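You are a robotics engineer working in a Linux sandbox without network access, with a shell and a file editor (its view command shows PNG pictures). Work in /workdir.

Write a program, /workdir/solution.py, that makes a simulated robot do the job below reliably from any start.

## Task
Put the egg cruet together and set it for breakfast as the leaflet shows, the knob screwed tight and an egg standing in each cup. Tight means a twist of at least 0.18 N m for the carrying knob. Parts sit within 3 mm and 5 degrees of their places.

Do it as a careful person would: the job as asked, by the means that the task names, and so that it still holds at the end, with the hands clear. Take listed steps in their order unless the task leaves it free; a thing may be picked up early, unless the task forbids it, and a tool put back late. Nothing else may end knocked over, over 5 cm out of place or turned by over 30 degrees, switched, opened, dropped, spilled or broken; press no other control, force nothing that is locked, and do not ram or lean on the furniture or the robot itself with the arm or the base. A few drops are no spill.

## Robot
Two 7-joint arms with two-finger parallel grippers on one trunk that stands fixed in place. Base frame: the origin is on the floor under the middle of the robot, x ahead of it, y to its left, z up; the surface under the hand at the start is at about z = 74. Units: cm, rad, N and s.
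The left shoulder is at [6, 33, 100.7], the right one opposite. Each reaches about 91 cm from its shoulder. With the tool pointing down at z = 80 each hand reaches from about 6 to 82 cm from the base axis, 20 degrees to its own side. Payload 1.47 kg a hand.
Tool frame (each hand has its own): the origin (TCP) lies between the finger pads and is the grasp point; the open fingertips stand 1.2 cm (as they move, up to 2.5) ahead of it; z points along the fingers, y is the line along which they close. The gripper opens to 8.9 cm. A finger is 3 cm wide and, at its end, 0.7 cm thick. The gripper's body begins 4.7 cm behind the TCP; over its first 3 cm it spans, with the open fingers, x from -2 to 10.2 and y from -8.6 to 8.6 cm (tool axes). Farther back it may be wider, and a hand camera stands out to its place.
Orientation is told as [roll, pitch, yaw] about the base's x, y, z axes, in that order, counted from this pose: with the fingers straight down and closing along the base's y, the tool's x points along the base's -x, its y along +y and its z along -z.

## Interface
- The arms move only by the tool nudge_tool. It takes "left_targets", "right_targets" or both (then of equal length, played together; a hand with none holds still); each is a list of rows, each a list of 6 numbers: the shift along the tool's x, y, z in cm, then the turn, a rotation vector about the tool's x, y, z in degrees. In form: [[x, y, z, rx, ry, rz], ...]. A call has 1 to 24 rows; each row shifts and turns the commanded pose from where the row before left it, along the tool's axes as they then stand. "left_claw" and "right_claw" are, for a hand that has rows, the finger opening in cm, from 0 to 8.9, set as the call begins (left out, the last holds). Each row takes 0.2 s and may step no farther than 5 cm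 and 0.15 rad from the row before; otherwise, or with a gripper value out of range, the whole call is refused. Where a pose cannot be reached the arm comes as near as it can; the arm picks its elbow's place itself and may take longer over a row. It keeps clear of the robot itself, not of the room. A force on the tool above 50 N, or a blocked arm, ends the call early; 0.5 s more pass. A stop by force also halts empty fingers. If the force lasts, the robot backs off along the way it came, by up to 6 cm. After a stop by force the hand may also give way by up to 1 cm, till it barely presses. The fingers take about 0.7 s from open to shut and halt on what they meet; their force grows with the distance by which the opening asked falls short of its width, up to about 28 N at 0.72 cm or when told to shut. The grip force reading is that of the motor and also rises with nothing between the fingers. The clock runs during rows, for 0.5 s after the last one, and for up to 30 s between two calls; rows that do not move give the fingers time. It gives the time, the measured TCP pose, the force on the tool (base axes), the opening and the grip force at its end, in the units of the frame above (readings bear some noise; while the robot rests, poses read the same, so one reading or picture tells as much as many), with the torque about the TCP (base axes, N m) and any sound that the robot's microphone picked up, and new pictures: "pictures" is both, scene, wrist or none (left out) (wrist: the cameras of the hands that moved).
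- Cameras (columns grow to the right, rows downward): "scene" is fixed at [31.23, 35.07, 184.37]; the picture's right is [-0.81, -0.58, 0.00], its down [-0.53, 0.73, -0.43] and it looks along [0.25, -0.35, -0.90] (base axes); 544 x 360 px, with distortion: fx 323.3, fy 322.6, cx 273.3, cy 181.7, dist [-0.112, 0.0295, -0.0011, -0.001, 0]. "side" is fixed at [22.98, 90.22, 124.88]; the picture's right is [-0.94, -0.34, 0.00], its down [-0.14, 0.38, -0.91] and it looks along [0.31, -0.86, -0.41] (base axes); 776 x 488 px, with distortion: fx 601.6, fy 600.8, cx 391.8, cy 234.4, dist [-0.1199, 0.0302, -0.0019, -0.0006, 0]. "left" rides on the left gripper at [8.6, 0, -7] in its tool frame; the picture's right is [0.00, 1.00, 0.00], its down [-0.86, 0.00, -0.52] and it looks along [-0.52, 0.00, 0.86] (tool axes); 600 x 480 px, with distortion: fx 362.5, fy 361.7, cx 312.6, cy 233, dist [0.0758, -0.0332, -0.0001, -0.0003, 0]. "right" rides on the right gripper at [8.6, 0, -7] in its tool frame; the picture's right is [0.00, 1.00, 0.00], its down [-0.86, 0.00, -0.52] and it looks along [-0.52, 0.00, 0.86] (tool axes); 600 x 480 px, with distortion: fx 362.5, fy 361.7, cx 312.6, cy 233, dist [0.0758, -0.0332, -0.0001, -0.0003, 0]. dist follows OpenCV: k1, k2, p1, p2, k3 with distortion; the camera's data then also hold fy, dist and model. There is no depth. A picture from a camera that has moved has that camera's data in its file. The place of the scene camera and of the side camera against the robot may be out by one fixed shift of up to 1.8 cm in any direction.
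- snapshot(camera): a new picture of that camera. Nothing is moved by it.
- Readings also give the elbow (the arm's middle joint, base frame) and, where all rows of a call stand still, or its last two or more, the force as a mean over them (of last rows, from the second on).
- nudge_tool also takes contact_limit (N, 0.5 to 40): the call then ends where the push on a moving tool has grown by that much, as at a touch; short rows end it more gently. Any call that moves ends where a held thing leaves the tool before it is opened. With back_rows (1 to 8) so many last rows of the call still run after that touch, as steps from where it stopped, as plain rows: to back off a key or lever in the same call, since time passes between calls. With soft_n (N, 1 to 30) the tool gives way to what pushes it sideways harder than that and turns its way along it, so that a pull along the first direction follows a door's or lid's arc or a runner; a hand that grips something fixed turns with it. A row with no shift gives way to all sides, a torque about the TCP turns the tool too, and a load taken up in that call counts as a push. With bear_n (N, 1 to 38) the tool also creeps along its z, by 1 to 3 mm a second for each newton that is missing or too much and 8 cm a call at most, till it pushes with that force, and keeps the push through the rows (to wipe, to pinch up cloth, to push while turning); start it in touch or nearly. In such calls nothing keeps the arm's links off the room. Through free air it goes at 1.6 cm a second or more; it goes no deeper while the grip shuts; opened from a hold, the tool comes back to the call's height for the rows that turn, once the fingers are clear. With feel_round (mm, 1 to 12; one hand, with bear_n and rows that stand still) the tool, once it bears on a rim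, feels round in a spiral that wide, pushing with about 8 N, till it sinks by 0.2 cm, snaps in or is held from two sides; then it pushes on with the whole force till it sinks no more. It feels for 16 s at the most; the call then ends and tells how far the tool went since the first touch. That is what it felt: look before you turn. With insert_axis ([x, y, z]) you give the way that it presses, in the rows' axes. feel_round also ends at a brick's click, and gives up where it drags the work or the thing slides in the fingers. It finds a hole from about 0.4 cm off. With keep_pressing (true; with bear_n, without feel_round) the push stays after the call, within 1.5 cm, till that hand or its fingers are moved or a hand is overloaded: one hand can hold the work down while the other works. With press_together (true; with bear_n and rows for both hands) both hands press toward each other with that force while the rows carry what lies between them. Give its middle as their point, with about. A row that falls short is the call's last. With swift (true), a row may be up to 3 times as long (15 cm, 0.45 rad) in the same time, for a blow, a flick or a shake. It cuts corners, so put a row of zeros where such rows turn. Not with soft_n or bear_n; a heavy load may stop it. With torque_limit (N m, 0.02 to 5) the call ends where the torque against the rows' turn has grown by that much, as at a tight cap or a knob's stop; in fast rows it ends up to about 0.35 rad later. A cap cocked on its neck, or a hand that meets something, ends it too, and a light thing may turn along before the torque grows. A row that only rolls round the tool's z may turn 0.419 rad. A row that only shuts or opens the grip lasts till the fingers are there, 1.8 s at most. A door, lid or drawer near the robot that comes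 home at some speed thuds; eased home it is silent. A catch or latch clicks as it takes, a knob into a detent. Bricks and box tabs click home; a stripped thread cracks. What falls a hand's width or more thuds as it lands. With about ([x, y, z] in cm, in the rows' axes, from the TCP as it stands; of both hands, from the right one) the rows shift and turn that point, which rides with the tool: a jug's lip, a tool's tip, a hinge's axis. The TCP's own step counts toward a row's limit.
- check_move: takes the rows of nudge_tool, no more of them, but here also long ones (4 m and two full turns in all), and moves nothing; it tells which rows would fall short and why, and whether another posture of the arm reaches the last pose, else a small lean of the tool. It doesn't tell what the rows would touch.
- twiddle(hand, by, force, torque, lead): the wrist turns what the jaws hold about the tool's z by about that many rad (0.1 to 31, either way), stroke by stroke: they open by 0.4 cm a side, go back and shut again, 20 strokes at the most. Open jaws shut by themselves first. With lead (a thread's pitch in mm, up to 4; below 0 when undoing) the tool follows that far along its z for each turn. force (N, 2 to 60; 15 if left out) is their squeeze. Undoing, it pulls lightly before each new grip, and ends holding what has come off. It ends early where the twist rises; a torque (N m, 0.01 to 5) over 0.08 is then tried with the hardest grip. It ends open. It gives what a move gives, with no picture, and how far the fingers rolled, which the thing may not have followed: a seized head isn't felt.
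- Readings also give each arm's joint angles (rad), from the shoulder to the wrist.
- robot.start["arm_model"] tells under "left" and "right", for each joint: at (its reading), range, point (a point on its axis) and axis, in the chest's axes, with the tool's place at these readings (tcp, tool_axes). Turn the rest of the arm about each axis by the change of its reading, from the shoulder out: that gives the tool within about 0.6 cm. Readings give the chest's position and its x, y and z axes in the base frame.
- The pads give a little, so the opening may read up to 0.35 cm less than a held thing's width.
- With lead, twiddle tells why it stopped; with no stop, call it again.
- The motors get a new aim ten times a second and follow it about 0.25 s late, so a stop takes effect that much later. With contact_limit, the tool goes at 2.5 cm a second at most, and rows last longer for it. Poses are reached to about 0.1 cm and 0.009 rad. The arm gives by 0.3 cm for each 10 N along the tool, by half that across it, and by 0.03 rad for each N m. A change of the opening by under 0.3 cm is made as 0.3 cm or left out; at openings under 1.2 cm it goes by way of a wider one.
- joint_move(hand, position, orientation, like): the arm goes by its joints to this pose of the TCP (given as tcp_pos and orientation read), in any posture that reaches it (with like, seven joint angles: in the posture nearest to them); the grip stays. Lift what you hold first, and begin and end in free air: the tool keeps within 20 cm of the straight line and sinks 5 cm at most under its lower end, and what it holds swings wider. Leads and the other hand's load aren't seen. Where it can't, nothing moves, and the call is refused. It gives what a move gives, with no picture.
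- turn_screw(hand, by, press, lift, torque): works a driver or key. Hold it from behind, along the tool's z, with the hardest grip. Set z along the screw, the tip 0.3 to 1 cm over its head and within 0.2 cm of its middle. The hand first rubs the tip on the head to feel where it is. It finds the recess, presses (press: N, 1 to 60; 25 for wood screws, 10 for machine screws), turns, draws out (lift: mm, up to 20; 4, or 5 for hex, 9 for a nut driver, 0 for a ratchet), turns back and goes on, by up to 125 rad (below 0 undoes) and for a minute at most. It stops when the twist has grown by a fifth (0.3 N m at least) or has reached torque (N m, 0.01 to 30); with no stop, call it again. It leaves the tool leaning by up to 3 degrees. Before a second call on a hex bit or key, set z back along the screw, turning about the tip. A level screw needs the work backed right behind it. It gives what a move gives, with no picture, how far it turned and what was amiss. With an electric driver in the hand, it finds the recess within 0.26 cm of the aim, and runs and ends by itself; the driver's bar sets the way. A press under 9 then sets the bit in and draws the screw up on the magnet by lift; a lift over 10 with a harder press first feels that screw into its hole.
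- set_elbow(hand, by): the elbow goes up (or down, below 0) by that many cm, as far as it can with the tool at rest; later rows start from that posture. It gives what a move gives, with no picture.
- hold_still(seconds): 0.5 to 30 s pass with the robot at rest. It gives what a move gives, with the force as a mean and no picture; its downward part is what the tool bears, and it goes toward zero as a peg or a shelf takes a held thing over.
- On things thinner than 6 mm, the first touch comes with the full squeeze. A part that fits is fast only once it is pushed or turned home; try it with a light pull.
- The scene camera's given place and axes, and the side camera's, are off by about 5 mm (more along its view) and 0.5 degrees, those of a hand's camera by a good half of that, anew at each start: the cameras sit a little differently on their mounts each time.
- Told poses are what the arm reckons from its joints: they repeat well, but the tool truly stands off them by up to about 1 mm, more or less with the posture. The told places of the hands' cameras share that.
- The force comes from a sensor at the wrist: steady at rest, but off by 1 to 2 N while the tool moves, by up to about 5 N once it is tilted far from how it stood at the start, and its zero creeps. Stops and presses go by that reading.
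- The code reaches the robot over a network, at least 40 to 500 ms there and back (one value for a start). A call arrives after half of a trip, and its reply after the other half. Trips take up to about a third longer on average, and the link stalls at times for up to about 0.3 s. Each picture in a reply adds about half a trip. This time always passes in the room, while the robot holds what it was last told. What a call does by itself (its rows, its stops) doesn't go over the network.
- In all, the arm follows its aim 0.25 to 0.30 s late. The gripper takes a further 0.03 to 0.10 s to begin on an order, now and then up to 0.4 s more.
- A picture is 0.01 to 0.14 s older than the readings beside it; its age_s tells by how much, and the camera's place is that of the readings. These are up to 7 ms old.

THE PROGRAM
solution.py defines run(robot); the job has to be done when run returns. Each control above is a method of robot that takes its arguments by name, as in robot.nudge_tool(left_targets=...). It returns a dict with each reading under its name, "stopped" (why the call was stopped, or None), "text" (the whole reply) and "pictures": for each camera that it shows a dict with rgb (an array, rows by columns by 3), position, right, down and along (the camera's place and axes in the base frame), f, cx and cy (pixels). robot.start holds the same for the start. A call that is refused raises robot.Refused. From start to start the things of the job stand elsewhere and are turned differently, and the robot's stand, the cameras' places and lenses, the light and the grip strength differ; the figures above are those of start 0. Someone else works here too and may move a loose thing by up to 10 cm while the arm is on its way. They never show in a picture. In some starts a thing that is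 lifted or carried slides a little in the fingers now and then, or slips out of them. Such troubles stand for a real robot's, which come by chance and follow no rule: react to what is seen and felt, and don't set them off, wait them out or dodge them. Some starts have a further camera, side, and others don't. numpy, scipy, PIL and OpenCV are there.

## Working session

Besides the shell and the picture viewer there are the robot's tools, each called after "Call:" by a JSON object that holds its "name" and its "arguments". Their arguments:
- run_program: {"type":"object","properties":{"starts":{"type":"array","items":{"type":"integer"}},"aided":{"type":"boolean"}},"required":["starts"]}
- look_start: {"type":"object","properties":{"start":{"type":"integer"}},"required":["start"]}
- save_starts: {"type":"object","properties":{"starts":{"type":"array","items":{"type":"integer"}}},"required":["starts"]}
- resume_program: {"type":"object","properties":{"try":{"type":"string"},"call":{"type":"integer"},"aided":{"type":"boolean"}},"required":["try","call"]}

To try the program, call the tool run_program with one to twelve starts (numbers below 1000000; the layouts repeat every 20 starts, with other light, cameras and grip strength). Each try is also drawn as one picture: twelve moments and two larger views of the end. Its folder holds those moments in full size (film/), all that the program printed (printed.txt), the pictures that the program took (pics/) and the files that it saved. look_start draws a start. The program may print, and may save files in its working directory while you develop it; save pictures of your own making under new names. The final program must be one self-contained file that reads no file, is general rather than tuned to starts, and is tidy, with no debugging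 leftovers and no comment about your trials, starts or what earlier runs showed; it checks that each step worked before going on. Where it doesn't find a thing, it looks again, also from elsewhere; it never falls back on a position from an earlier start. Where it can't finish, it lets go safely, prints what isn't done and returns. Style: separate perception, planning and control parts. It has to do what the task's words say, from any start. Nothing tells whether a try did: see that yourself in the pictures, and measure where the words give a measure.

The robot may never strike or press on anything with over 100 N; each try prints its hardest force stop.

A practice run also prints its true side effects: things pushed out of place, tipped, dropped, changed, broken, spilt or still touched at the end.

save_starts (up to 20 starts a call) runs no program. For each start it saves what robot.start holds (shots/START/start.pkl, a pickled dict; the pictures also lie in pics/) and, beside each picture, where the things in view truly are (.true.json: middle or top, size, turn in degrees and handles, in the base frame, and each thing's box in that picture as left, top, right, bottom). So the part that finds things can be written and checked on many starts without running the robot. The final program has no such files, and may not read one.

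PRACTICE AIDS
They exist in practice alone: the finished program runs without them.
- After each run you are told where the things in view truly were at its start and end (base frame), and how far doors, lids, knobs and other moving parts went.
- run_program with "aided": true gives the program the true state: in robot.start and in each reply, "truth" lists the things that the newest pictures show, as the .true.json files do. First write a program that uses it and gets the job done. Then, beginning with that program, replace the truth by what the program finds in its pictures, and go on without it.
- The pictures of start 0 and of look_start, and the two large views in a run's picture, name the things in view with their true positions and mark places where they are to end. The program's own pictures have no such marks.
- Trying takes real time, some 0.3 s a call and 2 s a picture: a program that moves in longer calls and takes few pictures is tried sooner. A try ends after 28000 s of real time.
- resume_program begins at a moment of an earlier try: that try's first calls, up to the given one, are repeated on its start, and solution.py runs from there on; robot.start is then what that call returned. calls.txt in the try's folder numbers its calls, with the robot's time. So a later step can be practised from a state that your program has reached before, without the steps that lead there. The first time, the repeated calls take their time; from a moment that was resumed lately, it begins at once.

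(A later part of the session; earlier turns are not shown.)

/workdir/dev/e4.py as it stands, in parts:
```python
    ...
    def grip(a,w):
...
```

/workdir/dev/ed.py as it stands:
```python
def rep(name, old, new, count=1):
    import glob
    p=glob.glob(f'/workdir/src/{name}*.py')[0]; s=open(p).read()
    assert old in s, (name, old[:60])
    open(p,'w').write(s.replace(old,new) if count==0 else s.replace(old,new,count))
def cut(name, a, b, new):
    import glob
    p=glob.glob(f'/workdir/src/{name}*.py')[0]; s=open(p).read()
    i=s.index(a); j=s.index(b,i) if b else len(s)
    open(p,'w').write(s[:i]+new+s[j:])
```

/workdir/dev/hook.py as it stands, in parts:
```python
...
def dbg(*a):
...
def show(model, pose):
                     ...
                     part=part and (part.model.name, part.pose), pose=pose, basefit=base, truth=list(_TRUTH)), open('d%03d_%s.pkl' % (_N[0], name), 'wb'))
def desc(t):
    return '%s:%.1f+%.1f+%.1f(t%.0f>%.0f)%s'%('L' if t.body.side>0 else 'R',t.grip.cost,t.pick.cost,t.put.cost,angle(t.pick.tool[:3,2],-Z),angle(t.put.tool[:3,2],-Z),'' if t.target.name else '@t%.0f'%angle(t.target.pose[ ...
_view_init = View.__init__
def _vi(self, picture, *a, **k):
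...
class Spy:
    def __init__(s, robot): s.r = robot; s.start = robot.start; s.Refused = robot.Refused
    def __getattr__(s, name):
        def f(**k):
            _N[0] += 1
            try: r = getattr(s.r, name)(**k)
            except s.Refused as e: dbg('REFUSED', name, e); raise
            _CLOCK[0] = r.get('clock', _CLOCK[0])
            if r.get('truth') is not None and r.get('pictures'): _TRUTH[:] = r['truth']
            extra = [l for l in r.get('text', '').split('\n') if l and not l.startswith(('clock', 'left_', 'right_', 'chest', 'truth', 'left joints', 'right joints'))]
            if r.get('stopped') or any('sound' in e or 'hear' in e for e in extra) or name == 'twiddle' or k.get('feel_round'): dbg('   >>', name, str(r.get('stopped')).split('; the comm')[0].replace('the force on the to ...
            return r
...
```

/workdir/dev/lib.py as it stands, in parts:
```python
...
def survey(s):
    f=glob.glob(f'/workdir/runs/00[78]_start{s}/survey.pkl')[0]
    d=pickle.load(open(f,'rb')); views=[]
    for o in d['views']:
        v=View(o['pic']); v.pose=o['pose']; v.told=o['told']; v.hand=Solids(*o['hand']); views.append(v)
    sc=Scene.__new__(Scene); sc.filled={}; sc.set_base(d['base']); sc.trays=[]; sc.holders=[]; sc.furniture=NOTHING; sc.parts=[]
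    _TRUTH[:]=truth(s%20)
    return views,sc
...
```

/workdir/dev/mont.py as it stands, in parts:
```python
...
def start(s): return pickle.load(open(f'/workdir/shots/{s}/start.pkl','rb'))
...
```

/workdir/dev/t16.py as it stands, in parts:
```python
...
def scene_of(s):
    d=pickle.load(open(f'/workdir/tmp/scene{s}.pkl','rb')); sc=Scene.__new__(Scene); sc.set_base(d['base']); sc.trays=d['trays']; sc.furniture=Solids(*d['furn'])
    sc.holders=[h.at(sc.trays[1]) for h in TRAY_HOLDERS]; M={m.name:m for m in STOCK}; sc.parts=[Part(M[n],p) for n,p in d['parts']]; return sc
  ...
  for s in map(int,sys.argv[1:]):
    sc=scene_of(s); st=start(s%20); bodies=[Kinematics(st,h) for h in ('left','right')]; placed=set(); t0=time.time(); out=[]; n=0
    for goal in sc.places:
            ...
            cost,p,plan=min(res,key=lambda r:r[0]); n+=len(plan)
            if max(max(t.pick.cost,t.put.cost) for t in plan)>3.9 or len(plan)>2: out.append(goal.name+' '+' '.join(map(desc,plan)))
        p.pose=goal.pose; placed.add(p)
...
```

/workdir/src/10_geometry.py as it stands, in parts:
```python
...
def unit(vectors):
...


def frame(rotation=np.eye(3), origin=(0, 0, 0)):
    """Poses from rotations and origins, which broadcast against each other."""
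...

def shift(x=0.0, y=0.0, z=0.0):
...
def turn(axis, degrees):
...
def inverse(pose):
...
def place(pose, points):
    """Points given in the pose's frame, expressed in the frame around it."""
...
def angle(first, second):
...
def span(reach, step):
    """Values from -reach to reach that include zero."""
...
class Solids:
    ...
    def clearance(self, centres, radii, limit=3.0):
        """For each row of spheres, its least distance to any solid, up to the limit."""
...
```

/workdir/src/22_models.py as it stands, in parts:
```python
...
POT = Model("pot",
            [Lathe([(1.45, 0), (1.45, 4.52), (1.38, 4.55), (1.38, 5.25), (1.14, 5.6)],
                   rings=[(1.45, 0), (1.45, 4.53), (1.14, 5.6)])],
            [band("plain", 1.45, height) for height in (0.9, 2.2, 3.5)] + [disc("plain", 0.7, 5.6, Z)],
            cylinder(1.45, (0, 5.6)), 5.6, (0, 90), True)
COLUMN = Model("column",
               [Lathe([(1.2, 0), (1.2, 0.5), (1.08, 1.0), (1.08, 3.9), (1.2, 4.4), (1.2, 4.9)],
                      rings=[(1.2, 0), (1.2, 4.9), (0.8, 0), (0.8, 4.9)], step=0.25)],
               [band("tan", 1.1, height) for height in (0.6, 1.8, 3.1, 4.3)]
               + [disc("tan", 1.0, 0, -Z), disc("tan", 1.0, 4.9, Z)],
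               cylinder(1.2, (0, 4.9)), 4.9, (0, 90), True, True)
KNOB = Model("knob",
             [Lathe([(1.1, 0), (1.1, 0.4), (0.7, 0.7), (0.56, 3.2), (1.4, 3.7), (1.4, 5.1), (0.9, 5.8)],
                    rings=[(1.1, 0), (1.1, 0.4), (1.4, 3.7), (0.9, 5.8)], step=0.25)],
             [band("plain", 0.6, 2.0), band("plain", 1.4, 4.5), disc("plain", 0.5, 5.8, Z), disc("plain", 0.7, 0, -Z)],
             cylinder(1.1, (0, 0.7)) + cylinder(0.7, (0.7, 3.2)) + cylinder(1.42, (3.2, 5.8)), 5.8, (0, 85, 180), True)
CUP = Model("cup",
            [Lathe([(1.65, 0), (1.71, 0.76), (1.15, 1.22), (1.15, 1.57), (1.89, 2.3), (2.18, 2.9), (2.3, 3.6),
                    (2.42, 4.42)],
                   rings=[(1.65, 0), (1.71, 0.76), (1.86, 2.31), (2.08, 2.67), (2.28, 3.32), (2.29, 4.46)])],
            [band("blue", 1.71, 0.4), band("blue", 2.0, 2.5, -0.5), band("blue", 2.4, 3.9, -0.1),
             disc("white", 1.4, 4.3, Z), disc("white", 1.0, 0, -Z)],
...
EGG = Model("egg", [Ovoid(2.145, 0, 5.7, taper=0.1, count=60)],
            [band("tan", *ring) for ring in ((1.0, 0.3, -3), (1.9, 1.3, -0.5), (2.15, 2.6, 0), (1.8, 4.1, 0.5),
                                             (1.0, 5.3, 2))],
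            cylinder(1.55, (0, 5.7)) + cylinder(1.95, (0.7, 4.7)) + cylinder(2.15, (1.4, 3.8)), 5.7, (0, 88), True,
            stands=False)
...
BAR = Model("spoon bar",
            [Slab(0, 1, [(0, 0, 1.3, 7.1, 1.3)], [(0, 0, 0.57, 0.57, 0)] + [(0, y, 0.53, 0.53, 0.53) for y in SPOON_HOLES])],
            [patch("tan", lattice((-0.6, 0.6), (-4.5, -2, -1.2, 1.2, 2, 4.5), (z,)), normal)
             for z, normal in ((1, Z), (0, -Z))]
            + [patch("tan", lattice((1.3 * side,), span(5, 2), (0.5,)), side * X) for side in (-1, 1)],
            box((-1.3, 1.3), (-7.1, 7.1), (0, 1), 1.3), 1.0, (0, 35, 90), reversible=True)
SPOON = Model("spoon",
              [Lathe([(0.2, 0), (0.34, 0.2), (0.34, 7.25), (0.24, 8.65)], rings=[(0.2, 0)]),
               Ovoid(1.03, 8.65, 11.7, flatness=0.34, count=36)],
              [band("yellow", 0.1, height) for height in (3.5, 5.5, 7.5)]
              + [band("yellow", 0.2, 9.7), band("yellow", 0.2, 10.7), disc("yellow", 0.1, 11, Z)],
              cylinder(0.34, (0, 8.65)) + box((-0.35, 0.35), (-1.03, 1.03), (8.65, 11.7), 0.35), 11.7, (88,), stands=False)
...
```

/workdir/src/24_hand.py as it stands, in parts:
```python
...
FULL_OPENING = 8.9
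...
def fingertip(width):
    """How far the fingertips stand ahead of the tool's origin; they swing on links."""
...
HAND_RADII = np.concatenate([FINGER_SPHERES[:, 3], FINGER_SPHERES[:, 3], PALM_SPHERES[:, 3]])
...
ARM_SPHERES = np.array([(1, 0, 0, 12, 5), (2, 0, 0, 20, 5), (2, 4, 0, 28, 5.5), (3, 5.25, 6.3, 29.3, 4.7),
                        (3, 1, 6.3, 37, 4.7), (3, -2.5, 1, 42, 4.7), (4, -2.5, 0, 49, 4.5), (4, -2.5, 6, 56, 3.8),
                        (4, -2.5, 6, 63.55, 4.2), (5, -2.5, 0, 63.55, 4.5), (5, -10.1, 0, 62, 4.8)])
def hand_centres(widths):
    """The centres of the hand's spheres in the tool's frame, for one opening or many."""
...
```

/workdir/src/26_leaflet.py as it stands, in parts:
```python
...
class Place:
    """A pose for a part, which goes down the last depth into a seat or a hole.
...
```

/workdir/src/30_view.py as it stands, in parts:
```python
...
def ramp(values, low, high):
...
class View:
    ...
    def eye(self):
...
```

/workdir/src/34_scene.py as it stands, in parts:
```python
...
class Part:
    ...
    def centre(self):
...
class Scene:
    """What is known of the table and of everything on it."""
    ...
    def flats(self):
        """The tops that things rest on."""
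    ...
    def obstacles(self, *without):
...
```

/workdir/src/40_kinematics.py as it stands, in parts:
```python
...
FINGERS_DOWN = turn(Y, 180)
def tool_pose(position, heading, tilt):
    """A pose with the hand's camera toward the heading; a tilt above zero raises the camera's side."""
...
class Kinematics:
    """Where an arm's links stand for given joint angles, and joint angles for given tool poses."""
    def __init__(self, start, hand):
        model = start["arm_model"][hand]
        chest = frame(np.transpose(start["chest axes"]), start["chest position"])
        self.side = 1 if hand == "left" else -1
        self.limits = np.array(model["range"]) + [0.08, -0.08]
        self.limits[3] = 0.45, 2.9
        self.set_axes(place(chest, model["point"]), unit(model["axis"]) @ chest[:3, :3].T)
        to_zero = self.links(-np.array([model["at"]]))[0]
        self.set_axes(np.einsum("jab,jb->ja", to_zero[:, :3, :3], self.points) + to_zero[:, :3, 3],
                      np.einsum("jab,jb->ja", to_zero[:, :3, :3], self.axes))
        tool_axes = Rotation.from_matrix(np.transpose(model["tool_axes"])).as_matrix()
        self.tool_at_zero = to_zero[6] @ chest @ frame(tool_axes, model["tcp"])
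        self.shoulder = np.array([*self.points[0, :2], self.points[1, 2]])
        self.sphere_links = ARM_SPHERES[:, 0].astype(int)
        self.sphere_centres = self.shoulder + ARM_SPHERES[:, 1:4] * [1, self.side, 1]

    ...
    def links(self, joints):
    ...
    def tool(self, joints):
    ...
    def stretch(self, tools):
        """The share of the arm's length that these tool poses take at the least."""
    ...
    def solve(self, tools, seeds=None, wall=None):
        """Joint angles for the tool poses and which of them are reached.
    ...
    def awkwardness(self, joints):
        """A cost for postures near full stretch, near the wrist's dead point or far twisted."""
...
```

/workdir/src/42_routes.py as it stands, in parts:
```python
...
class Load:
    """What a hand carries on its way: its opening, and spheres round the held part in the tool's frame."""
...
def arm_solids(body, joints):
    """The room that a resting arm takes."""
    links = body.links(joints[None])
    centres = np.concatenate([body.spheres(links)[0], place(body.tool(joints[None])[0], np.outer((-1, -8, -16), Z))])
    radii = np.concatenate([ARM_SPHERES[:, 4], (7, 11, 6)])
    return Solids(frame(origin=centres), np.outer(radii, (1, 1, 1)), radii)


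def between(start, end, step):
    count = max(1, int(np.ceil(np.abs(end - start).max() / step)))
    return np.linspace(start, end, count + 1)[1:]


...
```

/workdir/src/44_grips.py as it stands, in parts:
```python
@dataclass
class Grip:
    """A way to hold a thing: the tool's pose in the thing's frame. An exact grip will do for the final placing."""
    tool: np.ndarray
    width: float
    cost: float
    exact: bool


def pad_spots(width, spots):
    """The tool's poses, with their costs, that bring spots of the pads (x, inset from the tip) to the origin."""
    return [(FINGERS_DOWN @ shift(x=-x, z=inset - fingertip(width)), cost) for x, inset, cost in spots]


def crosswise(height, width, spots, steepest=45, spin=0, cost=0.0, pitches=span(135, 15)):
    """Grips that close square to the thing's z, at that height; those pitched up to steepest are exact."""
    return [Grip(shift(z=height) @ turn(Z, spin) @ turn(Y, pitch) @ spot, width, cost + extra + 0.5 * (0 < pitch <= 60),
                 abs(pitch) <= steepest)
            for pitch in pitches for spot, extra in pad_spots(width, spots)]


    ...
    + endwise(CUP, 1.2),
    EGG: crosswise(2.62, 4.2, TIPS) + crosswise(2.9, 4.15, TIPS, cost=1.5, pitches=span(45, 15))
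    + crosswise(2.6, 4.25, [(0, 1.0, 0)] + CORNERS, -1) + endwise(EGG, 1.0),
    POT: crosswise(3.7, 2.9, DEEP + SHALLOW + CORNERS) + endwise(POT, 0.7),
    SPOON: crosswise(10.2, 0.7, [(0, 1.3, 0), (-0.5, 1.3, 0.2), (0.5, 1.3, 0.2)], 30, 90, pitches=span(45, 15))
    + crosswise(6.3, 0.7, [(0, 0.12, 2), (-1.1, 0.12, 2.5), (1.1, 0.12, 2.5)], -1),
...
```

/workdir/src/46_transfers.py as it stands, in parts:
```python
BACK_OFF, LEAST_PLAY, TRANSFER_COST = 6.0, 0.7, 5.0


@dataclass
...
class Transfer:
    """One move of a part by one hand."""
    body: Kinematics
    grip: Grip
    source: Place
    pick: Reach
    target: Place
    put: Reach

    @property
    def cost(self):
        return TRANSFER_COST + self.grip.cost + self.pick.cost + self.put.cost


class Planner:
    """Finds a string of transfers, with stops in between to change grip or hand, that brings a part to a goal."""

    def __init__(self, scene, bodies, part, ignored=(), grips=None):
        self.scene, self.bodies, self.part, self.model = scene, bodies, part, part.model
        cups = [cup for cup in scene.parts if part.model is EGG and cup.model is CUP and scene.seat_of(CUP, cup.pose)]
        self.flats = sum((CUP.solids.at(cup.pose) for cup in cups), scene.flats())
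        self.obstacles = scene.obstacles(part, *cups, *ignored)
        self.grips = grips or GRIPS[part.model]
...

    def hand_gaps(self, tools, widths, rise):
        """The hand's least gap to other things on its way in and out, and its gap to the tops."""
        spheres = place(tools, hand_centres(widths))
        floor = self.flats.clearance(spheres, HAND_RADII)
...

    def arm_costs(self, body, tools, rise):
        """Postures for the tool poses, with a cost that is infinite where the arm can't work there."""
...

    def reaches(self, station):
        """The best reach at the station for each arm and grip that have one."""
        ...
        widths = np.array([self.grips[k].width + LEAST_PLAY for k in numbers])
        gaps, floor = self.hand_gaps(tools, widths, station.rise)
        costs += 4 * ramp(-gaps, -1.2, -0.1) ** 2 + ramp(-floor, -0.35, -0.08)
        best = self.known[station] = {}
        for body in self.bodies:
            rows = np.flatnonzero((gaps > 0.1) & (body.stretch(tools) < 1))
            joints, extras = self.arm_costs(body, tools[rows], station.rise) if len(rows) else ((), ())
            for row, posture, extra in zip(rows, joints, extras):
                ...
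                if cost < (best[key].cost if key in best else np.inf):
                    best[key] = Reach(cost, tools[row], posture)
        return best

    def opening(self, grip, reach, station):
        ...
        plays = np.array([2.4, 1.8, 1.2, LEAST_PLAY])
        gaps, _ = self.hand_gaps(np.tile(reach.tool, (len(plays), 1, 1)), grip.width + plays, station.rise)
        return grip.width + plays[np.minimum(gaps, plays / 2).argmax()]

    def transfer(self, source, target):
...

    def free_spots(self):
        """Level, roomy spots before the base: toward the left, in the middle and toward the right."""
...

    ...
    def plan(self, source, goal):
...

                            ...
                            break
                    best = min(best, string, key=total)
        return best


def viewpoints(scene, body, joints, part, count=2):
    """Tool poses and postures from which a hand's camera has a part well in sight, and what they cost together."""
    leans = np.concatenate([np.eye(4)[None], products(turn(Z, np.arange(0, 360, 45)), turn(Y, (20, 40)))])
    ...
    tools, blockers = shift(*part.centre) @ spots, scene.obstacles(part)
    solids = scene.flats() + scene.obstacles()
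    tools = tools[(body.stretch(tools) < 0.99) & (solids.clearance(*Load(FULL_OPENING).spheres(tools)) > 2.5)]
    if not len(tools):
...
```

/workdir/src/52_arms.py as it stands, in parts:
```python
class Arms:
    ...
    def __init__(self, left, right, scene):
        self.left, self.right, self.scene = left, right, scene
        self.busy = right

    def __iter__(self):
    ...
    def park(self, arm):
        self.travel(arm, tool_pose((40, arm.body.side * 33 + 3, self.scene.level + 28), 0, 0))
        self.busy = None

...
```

View /workdir/tmp/a.png

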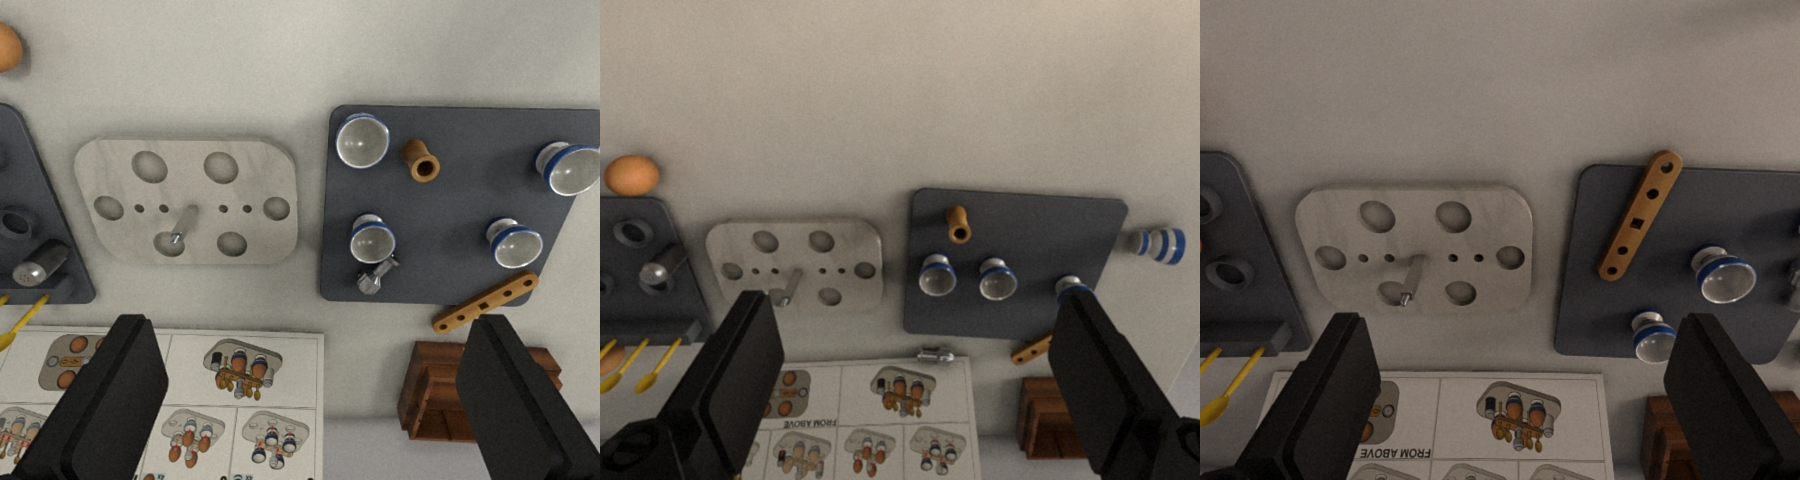

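```bash
cd /workdir/dev; cat > t26.py <<'E'
exec(open('/workdir/dev/lib.py').read())
VERBOSE=False
import t16,sys,time
g=t16.__dict__
rng=np.random.default_rng(0)
def staged(s,upto):
    sc=t16.scene_of(s); sc.filled={}
    for goal in sc.places:
        if goal.model.name==upto: break
        p=[p for p in sc.parts if p.model is goal.model and p not in sc.filled.values()][0]; p.pose=goal.pose; sc.filled[goal]=p
    return sc
for s in (24,36,37,23,31,39):
    sc=staged(s,'pot'); st=start(s%20); body=g['Kinematics'](st,'right')
    for p in [p for p in sc.parts if p.model.name=='pot' and p.centre[0]>72]:
        N=12000
        h=rng.uniform(0.7,5.0,N); roll=rng.uniform(0,360,N); pitch=rng.uniform(-180,180,N); yaw=rng.uniform(-25,25,N)*(rng.random(N)<.7); px=rng.uniform(-1.2,1.2,N); ins=rng.uniform(0.15,1.2,N)
        w=2.9/np.cos(np.radians(yaw))+3*np.abs(np.tan(np.radians(yaw)))*0.7
        T=p.pose@shift(z=h)@turn(Z,roll)@turn(X,yaw)@turn(Y,pitch)@FINGERS_DOWN@shift(x=-px,z=ins-fingertip(2.9))
        pl=g['Planner'](sc,[body],p)
        k=np.flatnonzero((angle(T[:,:3,2],-Z)<75)&(body.stretch(T)<1))
        gaps,floor=pl.hand_gaps(T[k],w[k]+0.7,5); k2=k[gaps>0.1]; gaps=gaps[gaps>0.1]
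        if len(k2):
            j,c=pl.arm_costs(body,T[k2],5); tot=c+4*ramp(-gaps,-1.2,-0.1)**2
        print(s,show(p.model,p.pose),len(k),len(k2),np.isfinite(c).sum() if len(k2) else 0, [np.round(q.centre[:2],1).tolist() for q in sc.parts if q.model.name=='spoon'])
        if len(k2):
            for i in np.argsort(tot)[:4]:
                r=k2[i]
                if np.isfinite(tot[i]): print('    cost %.1f gap %.2f h %.1f yaw %.0f px %.1f ins %.1f'%(c[i],gaps[i],h[r],yaw[r],px[r],ins[r]),'z',T[r,:3,2].round(2),'x',T[r,:3,0].round(2),'elbow %.2f'%j[i,3])
E
python t26.py
```

```text
24 [ 81.79 -31.25  75.23] t88 h-1 1512 14 10 [[73.8, -29.1], [73.8, -15.6], [73.8, -24.6], [73.8, -20.0]]
    cost 0.7 gap 0.76 h 2.1 yaw -17 px 1.1 ins 0.2 z [ 0.33  0.29 -0.9 ] x [-0.9  -0.18 -0.39] elbow 1.15
    cost 1.4 gap 0.69 h 4.5 yaw -14 px 1.0 ins 1.1 z [ 0.42  0.08 -0.91] x [-0.88 -0.2  -0.42] elbow 1.12
    cost 2.6 gap 1.50 h 3.6 yaw -22 px 0.7 ins 0.5 z [ 0.26  0.26 -0.93] x [-0.89 -0.3  -0.33] elbow 0.87
    cost 4.0 gap 1.50 h 4.6 yaw -23 px -0.5 ins 0.5 z [ 0.24  0.06 -0.97] x [-0.9  -0.36 -0.25] elbow 0.83
36 [ 81.1  -29.17  75.32] t89 h-2 1537 4 1 [[73.8, -29.1], [73.8, -15.6], [73.8, -24.6], [73.8, -20.1]]
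    cost 6.2 gap 0.39 h 4.5 yaw -18 px -1.1 ins 0.4 z [ 0.25  0.01 -0.97] x [ 0.91 -0.36  0.23] elbow 0.77
37 [ 81.74 -13.13  76.39] t67 h0 1128 7 1 [[74.0, -24.0], [74.0, -10.6], [74.0, -19.5], [74.0, -15.0]]
    cost 6.7 gap 0.30 h 2.9 yaw 19 px -0.5 ins 1.0 z [ 0.22  0.23 -0.95] x [-0.95  0.27 -0.15] elbow 0.77
37 [ 81.92 -18.51  76.01] t61 h2 1087 3 2 [[74.0, -24.0], [74.0, -10.6], [74.0, -19.5], [74.0, -15.0]]
    cost 1.5 gap 0.35 h 4.4 yaw -0 px 0.3 ins 0.2 z [ 0.44 -0.09 -0.9 ] x [-0.9  -0.02 -0.44] elbow 1.08
    cost 2.4 gap 0.26 h 3.6 yaw -0 px -0.5 ins 0.3 z [ 0.33 -0.12 -0.94] x [-0.94 -0.01 -0.33] elbow 0.96
23 [ 77.61 -29.78  77.55] t0 h-79 2473 60 31 [[73.9, -29.2], [73.9, -24.6], [73.9, -20.1], [73.9, -15.7]]
    cost 0.1 gap 0.70 h 4.1 yaw -19 px -0.6 ins 0.8 z [ 0.2   0.26 -0.95] x [ 0.89 -0.46  0.06] elbow 1.21
    cost 0.9 gap 1.08 h 4.7 yaw -11 px -0.7 ins 0.6 z [ 0.13  0.14 -0.98] x [ 0.82 -0.57  0.03] elbow 1.07
    cost 1.1 gap 1.50 h 4.2 yaw -15 px -1.0 ins 0.3 z [ 0.13  0.22 -0.97] x [ 0.94 -0.33  0.05] elbow 1.04
    cost 1.6 gap 1.13 h 4.7 yaw 18 px 0.9 ins 0.8 z [ 0.16  0.26 -0.95] x [-0.85  0.53  0.  ] elbow 1.11
31 [ 76.26 -13.16  76.62] t121 h-179 1340 23 13 [[69.1, -24.0], [69.1, -10.5], [69.1, -15.0], [69.1, -19.5]]
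    cost 1.4 gap 0.60 h 1.4 yaw -5 px 0.9 ins 0.9 z [ 0.05  0.59 -0.81] x [0.91 0.31 0.28] elbow 0.98
    cost 1.6 gap 0.59 h 0.7 yaw 17 px -0.8 ins 0.4 z [ 0.16  0.83 -0.54] x [ 0.98 -0.05  0.21] elbow 0.97
    cost 1.2 gap 0.51 h 1.1 yaw 0 px 1.1 ins 0.2 z [ 0.48  0.09 -0.88] x [-0.88 -0.01 -0.48] elbow 1.47
    cost 0.8 gap 0.39 h 0.8 yaw -0 px 0.2 ins 0.2 z [ 0.42 -0.04 -0.91] x [-0.91 -0.   -0.42] elbow 1.37
31 [76.14 -8.5  76.5 ] t57 h1 1308 33 30 [[69.1, -24.0], [69.1, -10.5], [69.1, -15.0], [69.1, -19.5]]
    cost 0.5 gap 0.62 h 2.6 yaw 21 px -1.0 ins 0.6 z [ 0.49 -0.38 -0.78] x [0.86 0.34 0.38] elbow 1.12
    cost 1.1 gap 0.72 h 4.8 yaw 0 px 1.1 ins 0.3 z [ 0.41 -0.36 -0.84] x [ 0.89 -0.03  0.46] elbow 1.03
    cost 0.8 gap 0.64 h 5.0 yaw -21 px -0.8 ins 0.2 z [ 0.57 -0.49 -0.66] x [-0.82 -0.38 -0.43] elbow 1.11
    cost 0.8 gap 0.40 h 4.5 yaw -4 px 0.6 ins 0.5 z [ 0.4  -0.05 -0.91] x [-0.91 -0.07 -0.4 ] elbow 1.22
39 [ 81.87 -30.53  75.36] t89 h-2 1546 26 18 [[74.1, -14.5], [74.0, -18.9], [74.0, -23.4], [73.9, -28.0]]
    cost 0.2 gap 1.50 h 3.2 yaw 0 px -0.8 ins 0.2 z [ 0.38  0.32 -0.87] x [ 0.92 -0.16  0.35] elbow 1.17
    cost 0.9 gap 1.19 h 3.4 yaw 25 px -0.2 ins 0.3 z [ 0.3   0.27 -0.92] x [0.87 0.32 0.38] elbow 1.04
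    cost 1.4 gap 1.05 h 1.9 yaw 11 px -0.3 ins 0.8 z [ 0.21  0.15 -0.97] x [0.97 0.13 0.23] elbow 0.95
    cost 1.6 gap 1.50 h 3.5 yaw -10 px 0.4 ins 0.2 z [ 0.33  0.24 -0.92] x [-0.93 -0.06 -0.35] elbow 1.08
```

```bash
cd /workdir; cp -r src bak/src_c5a; cd dev; cat > e31.py <<'E'
from ed import *
cut('44','@dataclass','def pad_spots','''@dataclass
class Grip:
    """A way to hold a thing: the tool's pose in the thing's frame. An exact grip will do for the final placing.

    Fingers that come at the thing askew need some extra width.
    """
    tool: np.ndarray
    width: float
    cost: float
    exact: bool
    extra: float = 0.0


''')
rep('44','def crosswise(height, width, spots, steepest=45, spin=0, cost=0.0, pitches=span(135, 15)):',
 'def pitch_range(limit):\n    return np.append(span(limit, 15), (-7.5, 7.5))\n\n\ndef crosswise(height, width, spots, steepest=45, spin=0, cost=0.0, pitches=pitch_range(135)):')
rep('44','cost=1.5, pitches=span(45, 15))','cost=1.5, pitches=pitch_range(45))')
rep('44','30, 90, pitches=span(45, 15))','30, 90, pitches=span(45, 7.5))')
open('/workdir/src/44_grips.py','a').write('''# Where fingers can pinch a thing anyhow: a frame whose z runs along that stretch, the stretch's ends, and its width.
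SHANKS = {COLUMN: (np.eye(4), 0.4, 4.5, 2.4), KNOB: (np.eye(4), 3.9, 5.0, 2.8), CUP: (np.eye(4), 3.8, 4.3, 4.8),
          EGG: (np.eye(4), 2.3, 2.9, 4.25), POT: (np.eye(4), 0.8, 4.4, 2.9), SPOON: (np.eye(4), 4.0, 8.0, 0.7),
          BAR: (shift(z=0.5) @ turn(X, -90) @ turn(Z, 90), -5.6, 5.6, 2.6)}
''')
s=open('/workdir/src/44_grips.py').read()
s=s.replace('}\n\n\n# Where fingers','}\n# Where fingers')+'''

def rough_grips(model, samples):
    """Tool poses in the thing's frame, extra widths and costs for rows of numbers.

    They tell the place along the shank, the roll round it, the skew against it, the pitch and the spot on the pads.
    """
    axis, first, last, width = SHANKS[model]
    along, roll, skew, pitch, x, inset = samples.T
    tools = axis @ shift(z=along) @ turn(Z, roll) @ turn(X, skew) @ turn(Y, pitch) @ FINGERS_DOWN \\
        @ shift(x=-x, z=inset - fingertip(width))
    extras = 3.0 * np.abs(np.tan(np.radians(skew))) + width * (1 / np.cos(np.radians(skew)) - 1)
    costs = (skew / 15) ** 2 + 0.5 * x ** 2 + ramp(-inset, -0.7, -0.1) + ((2 * along - first - last) / (last - first)) ** 2
    if model is BAR:
        sine, cosine = np.abs([np.sin(np.radians(roll)), np.cos(np.radians(roll))])
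        extras += 2.6 * cosine + sine - 2.6
        costs += 4 * sine ** 2 + 30 * np.maximum(1.3 * sine - 0.5 * cosine + 0.25 - inset, 0) + 50 * (sine > 0.7)
    return tools, extras, costs


'''
open('/workdir/src/44_grips.py','w').write(s)
cut('46','@dataclass\nclass Reach','@dataclass\nclass Transfer','''@dataclass
class Reach:
    """How a hand stands at a place: the tool's pose, the arm's joints, and the way from there out into free air."""
    cost: float
    tool: np.ndarray
    joints: np.ndarray
    way: np.ndarray


''')
rep('46','''    """One move of a part by one hand."""''','''    """One move of a part by one hand; with no target, the part is only to be brought out into the open."""''')
rep('46','''    target: Place
    put: Reach
''','''    target: Place = None
    put: Reach = None
''')
rep('46','self.pick.cost + self.put.cost','self.pick.cost + (self.put.cost if self.put else 0)')
cut('46','    def hand_gaps','    def reaches','''    def hand_gaps(self, tools, widths, ways, rise, least=0.1):
        """The hand's least gap to other things on its way in and out, and its gap to the tops."""
        spheres = place(tools, hand_centres(widths))
        floor = self.flats.clearance(spheres, HAND_RADII)
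        gaps = np.where(floor > least - 0.02, 1.5, least)
        for back, up in ((0, 0), (0.25, 0), (0.6, 0), (1, 0), (0, 1.5), (0, 3), (0, 0.7 * rise), (0, rise)):
            rows = gaps > least
            shifted = spheres[rows] + (up * Z + back * ways[rows])[:, None]
            gaps[rows] = np.minimum(gaps[rows], self.obstacles.clearance(shifted, HAND_RADII, 1.5))
        return gaps, floor

    def arm_costs(self, body, tools, ways, rise):
        """Postures for the tool poses, with a cost that is infinite where the arm can't work there."""
        joints, fine = body.solve(tools, wall=self.scene.wall)
        costs, rival = body.awkwardness(joints), resting_arm(body.other, self.scene)
        solids = self.flats + self.obstacles + rival
        for ends in (tools, frame(origin=ways) @ tools, shift(z=rise) @ tools):
            postures, reached = body.solve(ends, joints)
            gaps = solids.clearance(body.spheres(body.links(postures)), ARM_SPHERES[:, 4])
            fine &= reached & (gaps > 1.0) & (np.abs(postures - joints).max(1) < 0.9)
            costs = np.maximum(costs, body.awkwardness(postures) + ramp(-gaps, -3, -1))
        fine &= rival.clearance(*Load(FULL_OPENING).spheres(shift(z=rise) @ tools)) > 2
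        return joints, np.where(fine, costs, np.inf)

''')
rep('46','''        gaps, floor = self.hand_gaps(tools, widths, station.rise)
        costs += 4 * ramp(-gaps, -1.2, -0.1) ** 2 + ramp(-floor, -0.35, -0.08)
''','''        ways = -BACK_OFF * tools[:, :3, 2]
        gaps, floor = self.hand_gaps(tools, widths, ways, station.rise)
        costs += tightness(gaps, floor)
''')
rep('46','self.arm_costs(body, tools[rows], station.rise)','self.arm_costs(body, tools[rows], ways[rows], station.rise)')
rep('46','Reach(cost, tools[row], posture)','Reach(cost, tools[row], posture, ways[row])')
rep('46','''        gaps, _ = self.hand_gaps(np.tile(reach.tool, (len(plays), 1, 1)), grip.width + plays, station.rise)
        return grip.width + plays[np.minimum(gaps, plays / 2).argmax()]
''','''        widths, tools = grip.width + grip.extra + plays, np.tile(reach.tool, (len(plays), 1, 1))
        gaps, _ = self.hand_gaps(tools, widths, np.tile(reach.way, (len(plays), 1)), station.rise)
        return widths[np.minimum(gaps, plays / 2).argmax()]
''')
rep('46','class Planner:','''def tightness(gaps, floor):
    """A cost for a hand's gaps to other things and to the tops."""
    return 4 * ramp(-gaps, -1.2, -0.1) ** 2 + ramp(-floor, -0.35, -0.08)


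class Planner:''')
rep('46','    def free_spots(self):','''    def rough_reaches(self, body, source, samples):
        """Costs and reaches for rough grips; the last number of each turns the way out from backward to upward.

        A hand that just fails to fit gets a high but finite cost, which tells a search where to go on.
        """
        tools, extras, costs = rough_grips(self.model, samples[:, :6])
        tools = source.pose @ tools
        upward = unit(Z - tools[:, :3, 1] * tools[:, 2:3, 1])
        ways = BACK_OFF * unit(samples[:, 6:] * upward - (1 - samples[:, 6:]) * tools[:, :3, 2])
        rows = np.flatnonzero((angle(tools[:, :3, 2], -Z) < 65) & (body.stretch(tools) < 1) & (costs < 20))
        gaps, floor = self.hand_gaps(tools[rows], SHANKS[self.model][3] + extras[rows] + LEAST_PLAY, ways[rows],
                                     source.rise, -0.8)
        costs[rows] += tightness(gaps, floor) + 20 * (np.minimum(gaps, floor) < 0.1) - 20 * np.minimum([gaps, floor], 0).sum(0)
        rows = rows[costs[rows].argsort()[:400]]
        joints, extras_ = self.arm_costs(body, tools[rows], ways[rows], source.rise) if len(rows) else ((), ())
        return sorted(((Reach(costs[row] + extra, tools[row], posture, ways[row]), extras[row], samples[row])
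                       for row, posture, extra in zip(rows, joints, extras_) if np.isfinite(extra)),
                      key=lambda option: option[0].cost)

    def fetch(self, source):
        """A move that gets a part out of a tight corner by a rough grip, as a list that is empty if there is none.

        The grip is found by a random search that closes in on the best ones.
        """
        _, first, last, width = SHANKS[self.model]
        limits = np.array([(first, last), (-180, 180), (-25, 25), (-180, 180), (-1.2, 1.2), (0.1, 1.2), (0, 1)])
        steps, options = np.array([0.5, 8, 6, 8, 0.4, 0.2, 0.3]), []
        for body in self.bodies:
            best = self.rough_reaches(body, source, RANDOM.uniform(*limits.T, (20000, 7)))[:30]
            for scale in (1, 1, 0.6, 0.6, 0.3) if best else ():
                samples = np.repeat([sample for *_, sample in best], 30, 0)
                samples = np.clip(samples + scale * steps * RANDOM.normal(size=samples.shape), *limits.T)
                best = sorted(best + self.rough_reaches(body, source, samples), key=lambda option: option[0].cost)[:30]
            options += [Transfer(body, Grip(inverse(source.pose) @ reach.tool, width, 0.0, False, extra), source, reach)
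                        for reach, extra, _ in best[:1] if reach.cost < 20]
        return sorted(options, key=lambda option: option.cost)[:1]

    def free_spots(self):''')
rep('46','''                    best = min(best, string, key=total)
        return best
''','''                    best = min(best, string, key=total)
        strain = best[0].grip.cost + best[0].pick.cost if best else np.inf
        if strain > 6 and not source.name:
            best = [step for step in self.fetch(source) if step.pick.cost < strain - 3] or best
        return best
''')
rep('46','BACK_OFF, LEAST_PLAY, TRANSFER_COST = 6.0, 0.7, 5.0\n','BACK_OFF, LEAST_PLAY, TRANSFER_COST = 6.0, 0.7, 5.0\nRANDOM = np.random.default_rng(0)\n')
rep('46','    solids = scene.flats() + scene.obstacles()\n','    solids = scene.flats() + scene.obstacles() + resting_arm(body.other, scene)\n')
rep('42','def between(','''def rest_pose(body, scene):
    return tool_pose((40, body.side * 33 + 3, scene.level + 28), 0, 0)


def resting_arm(body, scene):
    """The room that an arm takes while it waits for the other."""
    return arm_solids(body, body.solve(rest_pose(body, scene)[None], wall=scene.wall)[0][0])


def between(''')
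rep('42','"""The room that a resting arm takes."""','"""The room that an arm takes."""')
rep('40','''        self.side = 1 if hand == "left" else -1
''','''        self.side, self.other = 1 if hand == "left" else -1, None
''')
rep('52','tool_pose((40, arm.body.side * 33 + 3, self.scene.level + 28), 0, 0)','rest_pose(arm.body, self.scene)')
rep('52','''        self.busy = right
''','''        left.body.other, right.body.other = right.body, left.body
        self.busy = right
''')
s=open('hook.py').read()
s=s.replace("def desc(t):\n","def desc(t):\n    if not t.put: return '%s:%.1f(t%.0f>0)@t999 fetch'%('L' if t.body.side>0 else 'R',t.pick.cost,angle(t.pick.tool[:3,2],-Z))\n")
s=s.replace("dbg('REFUSED', name, e); raise","dbg('REFUSED', name, e, np.round(k.get('position', 0), 1), np.round(k.get('like', 0), 2), 'from', np.round(s.last.get(k.get('hand', 'left') + '_joint angles'), 2)); raise")
s=s.replace("s.Refused = robot.Refused","s.Refused = robot.Refused; s.last = robot.start").replace("            _CLOCK[0] = r.get('clock', _CLOCK[0])","            _CLOCK[0] = r.get('clock', _CLOCK[0]); s.last = r")
open('hook.py','w').write(s)
s=open('t16.py').read()
s=s.replace("placed=set();","bodies[0].other,bodies[1].other=bodies[::-1]; placed=set();").replace("max(t.pick.cost,t.put.cost)","max(t.pick.cost,t.put.cost if t.put else 9)").replace("sc=Scene.__new__(Scene);","sc=Scene.__new__(Scene); sc.filled={};")
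open('t16.py','w').write(s)
E
python e31.py; (python t16.py 23 24 30 26 & python t16.py 36 37 31 27; wait)
```

```text
== 23 [63.  2.] n 19 87s spoon bar L:3.7(t27>0)@t999 fetch
== 36 [63.  2.] n 20 99s spoon bar L:0.0+5.1+1.1(t0>0) | salt pot R:2.6(t30>0)@t999 fetch
== 24 [63.  2.] n 19 27s knob L:0.5+0.2+0.5(t16>20)@t85 R:0.9+1.0+0.3(t55>30)@t0 L:0.0+0.0+0.0(t0>0) | salt pot R:1.3(t24>0)@t999 fetch
== 37 [63.  7.] n 19 43s salt pot R:4.7(t18>0)@t999 fetch | pepper pot R:0.4+5.8+0.0(t23>0)@t90 R:0.9+1.1+1.0(t45>45) | spoon 2 R:0.2+1.4+6.5(t16>15)
== 30 [58. 12.] n 19 31s spoon bar L:3.1(t51>0)@t999 fetch
== 31 [59.  7.] n 20 40s pepper pot R:0.9+5.0+0.4(t21>15)@t90 R:0.9+1.1+1.0(t45>45)
== 26 [63.  7.] n 19 43s spoon 2 R:0.2+4.9+6.7(t16>15)
== 27 [59.  7.] n 19 40s 
```

```bash
cd /workdir/dev; grep -n "def " ../src/46_transfers.py | cut -c1-110; cat > t27.py <<'E'
exec(open('/workdir/dev/t16.py').read().split("if __name__")[0])
for s,name in ((23,'spoon bar'),(30,'spoon bar'),(36,'pot'),(37,'pot')):
    sc=scene_of(s); st=start(s%20); bodies=[Kinematics(st,h) for h in ('left','right')]; bodies[0].other,bodies[1].other=bodies[::-1]
    for goal in sc.places:
        if goal.model.name==name: break
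        p=[p for p in sc.parts if p.model is goal.model and p not in sc.filled.values()][0]; p.pose=goal.pose; sc.filled[goal]=p
    p=min([p for p in sc.parts if p.model.name==name and p.centre[0]>70],key=lambda p:p.centre[1])
    pl=Planner(sc,bodies,p); src=Place(p.model,p.pose)
    for _ in range(2):
        t0=time.time(); t=pl.fetch(src)[0]; T=t.pick.tool
        print(s,show(p.model,p.pose),'cost %.1f'%t.pick.cost,'tcp',T[:3,3].round(2),'z',T[:3,2].round(2),'y',T[:3,1].round(2),'way',t.pick.way.round(1),'extra %.2f'%t.grip.extra,'elbow %.2f'%t.pick.joints[3],'gaps',np.round(pl.hand_gaps(T[None],np.array([t.grip.width+t.grip.extra+.7]),t.pick.way[None],5),2).ravel(),'pad',place(t.grip.tool,fingertip(t.grip.width)*Z).round(2),'%.0fs'%(time.time()-t0))
E
python t27.py
```

```text
25:    def cost(self):
29:def tightness(gaps, floor):
37:    def __init__(self, scene, bodies, part, ignored=(), grips=None):
45:    def hand_gaps(self, tools, widths, ways, rise, least=0.1):
56:    def arm_costs(self, body, tools, ways, rise):
69:    def reaches(self, station):
93:    def opening(self, grip, reach, station):
100:    def transfer(self, source, target):
108:    def rough_reaches(self, body, source, samples):
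127:    def fetch(self, source):
145:    def free_spots(self):
156:    def stops(self):
168:    def plan(self, source, goal):
170:        def total(string):
190:def viewpoints(scene, body, joints, part, count=2):
23 [78.5  43.74 74.53] t0 h87 cost 3.7 tcp [78.12 46.5  77.18] z [ 0.18  0.43 -0.89] y [ 0.98 -0.16  0.12] way [-0.8 -0.3  5.9] extra 0.71 elbow 1.12 gaps [1.5  0.16] pad [-0.15 -3.81  0.95] 1s
23 [78.5  43.74 74.53] t0 h87 cost 3.6 tcp [78.06 46.39 77.17] z [ 0.19  0.42 -0.89] y [ 0.98 -0.13  0.14] way [-0.9  0.1  5.9] extra 0.62 elbow 1.15 gaps [1.5  0.11] pad [-0.11 -3.7   0.94] 2s
30 [72.36 48.48 75.08] t37 h3 cost 3.2 tcp [72.66 47.79 77.33] z [-0.02  0.66 -0.75] y [-0.98  0.14  0.15] way [ 0.1 -4.   4.5] extra 0.77 elbow 1.17 gaps [1.5  0.26] pad [-0.01  0.94  0.99] 2s
30 [72.36 48.48 75.08] t37 h3 cost 3.1 tcp [72.62 48.28 77.3 ] z [-0.01  0.73 -0.69] y [ 0.98 -0.14 -0.16] way [ 0.2 -4.   4.5] extra 0.76 elbow 1.16 gaps [1.5 0.3] pad [-0.08  1.6   1.1 ] 2s
36 [ 81.1  -29.17  75.32] t89 h-2 cost 2.6 tcp [ 81.58 -30.29  77.73] z [ 0.36  0.4  -0.84] y [ 0.01 -0.91 -0.42] way [-1.  -2.5  5.4] extra 0.09 elbow 1.15 gaps [0.98 0.24] pad [-0.28 -0.09  4.18] 2s
36 [ 81.1  -29.17  75.32] t89 h-2 cost 2.7 tcp [ 81.67 -30.03  77.72] z [ 0.3   0.35 -0.89] y [ 0.1  -0.94 -0.34] way [-0.3 -2.1  5.6] extra 0.40 elbow 1.06 gaps [1.06 0.33] pad [-0.18  0.05  4.12] 2s
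37 [ 81.92 -18.51  76.01] t61 h2 cost 4.7 tcp [ 81.92 -18.27  78.69] z [ 0.35 -0.09 -0.93] y [ 0.01  1.   -0.09] way [-1.3  0.6  5.8] extra 0.03 elbow 0.98 gaps [0.66 1.85] pad [ 0.1  -0.01  3.74] 2s
37 [ 81.92 -18.51  76.01] t61 h2 cost 4.6 tcp [ 81.54 -18.32  78.47] z [ 0.3  -0.08 -0.95] y [ 0.03  1.   -0.07] way [-1.5  0.5  5.8] extra 0.05 elbow 0.90 gaps [0.81 1.7 ] pad [ 0.08 -0.01  3.16] 2s
```

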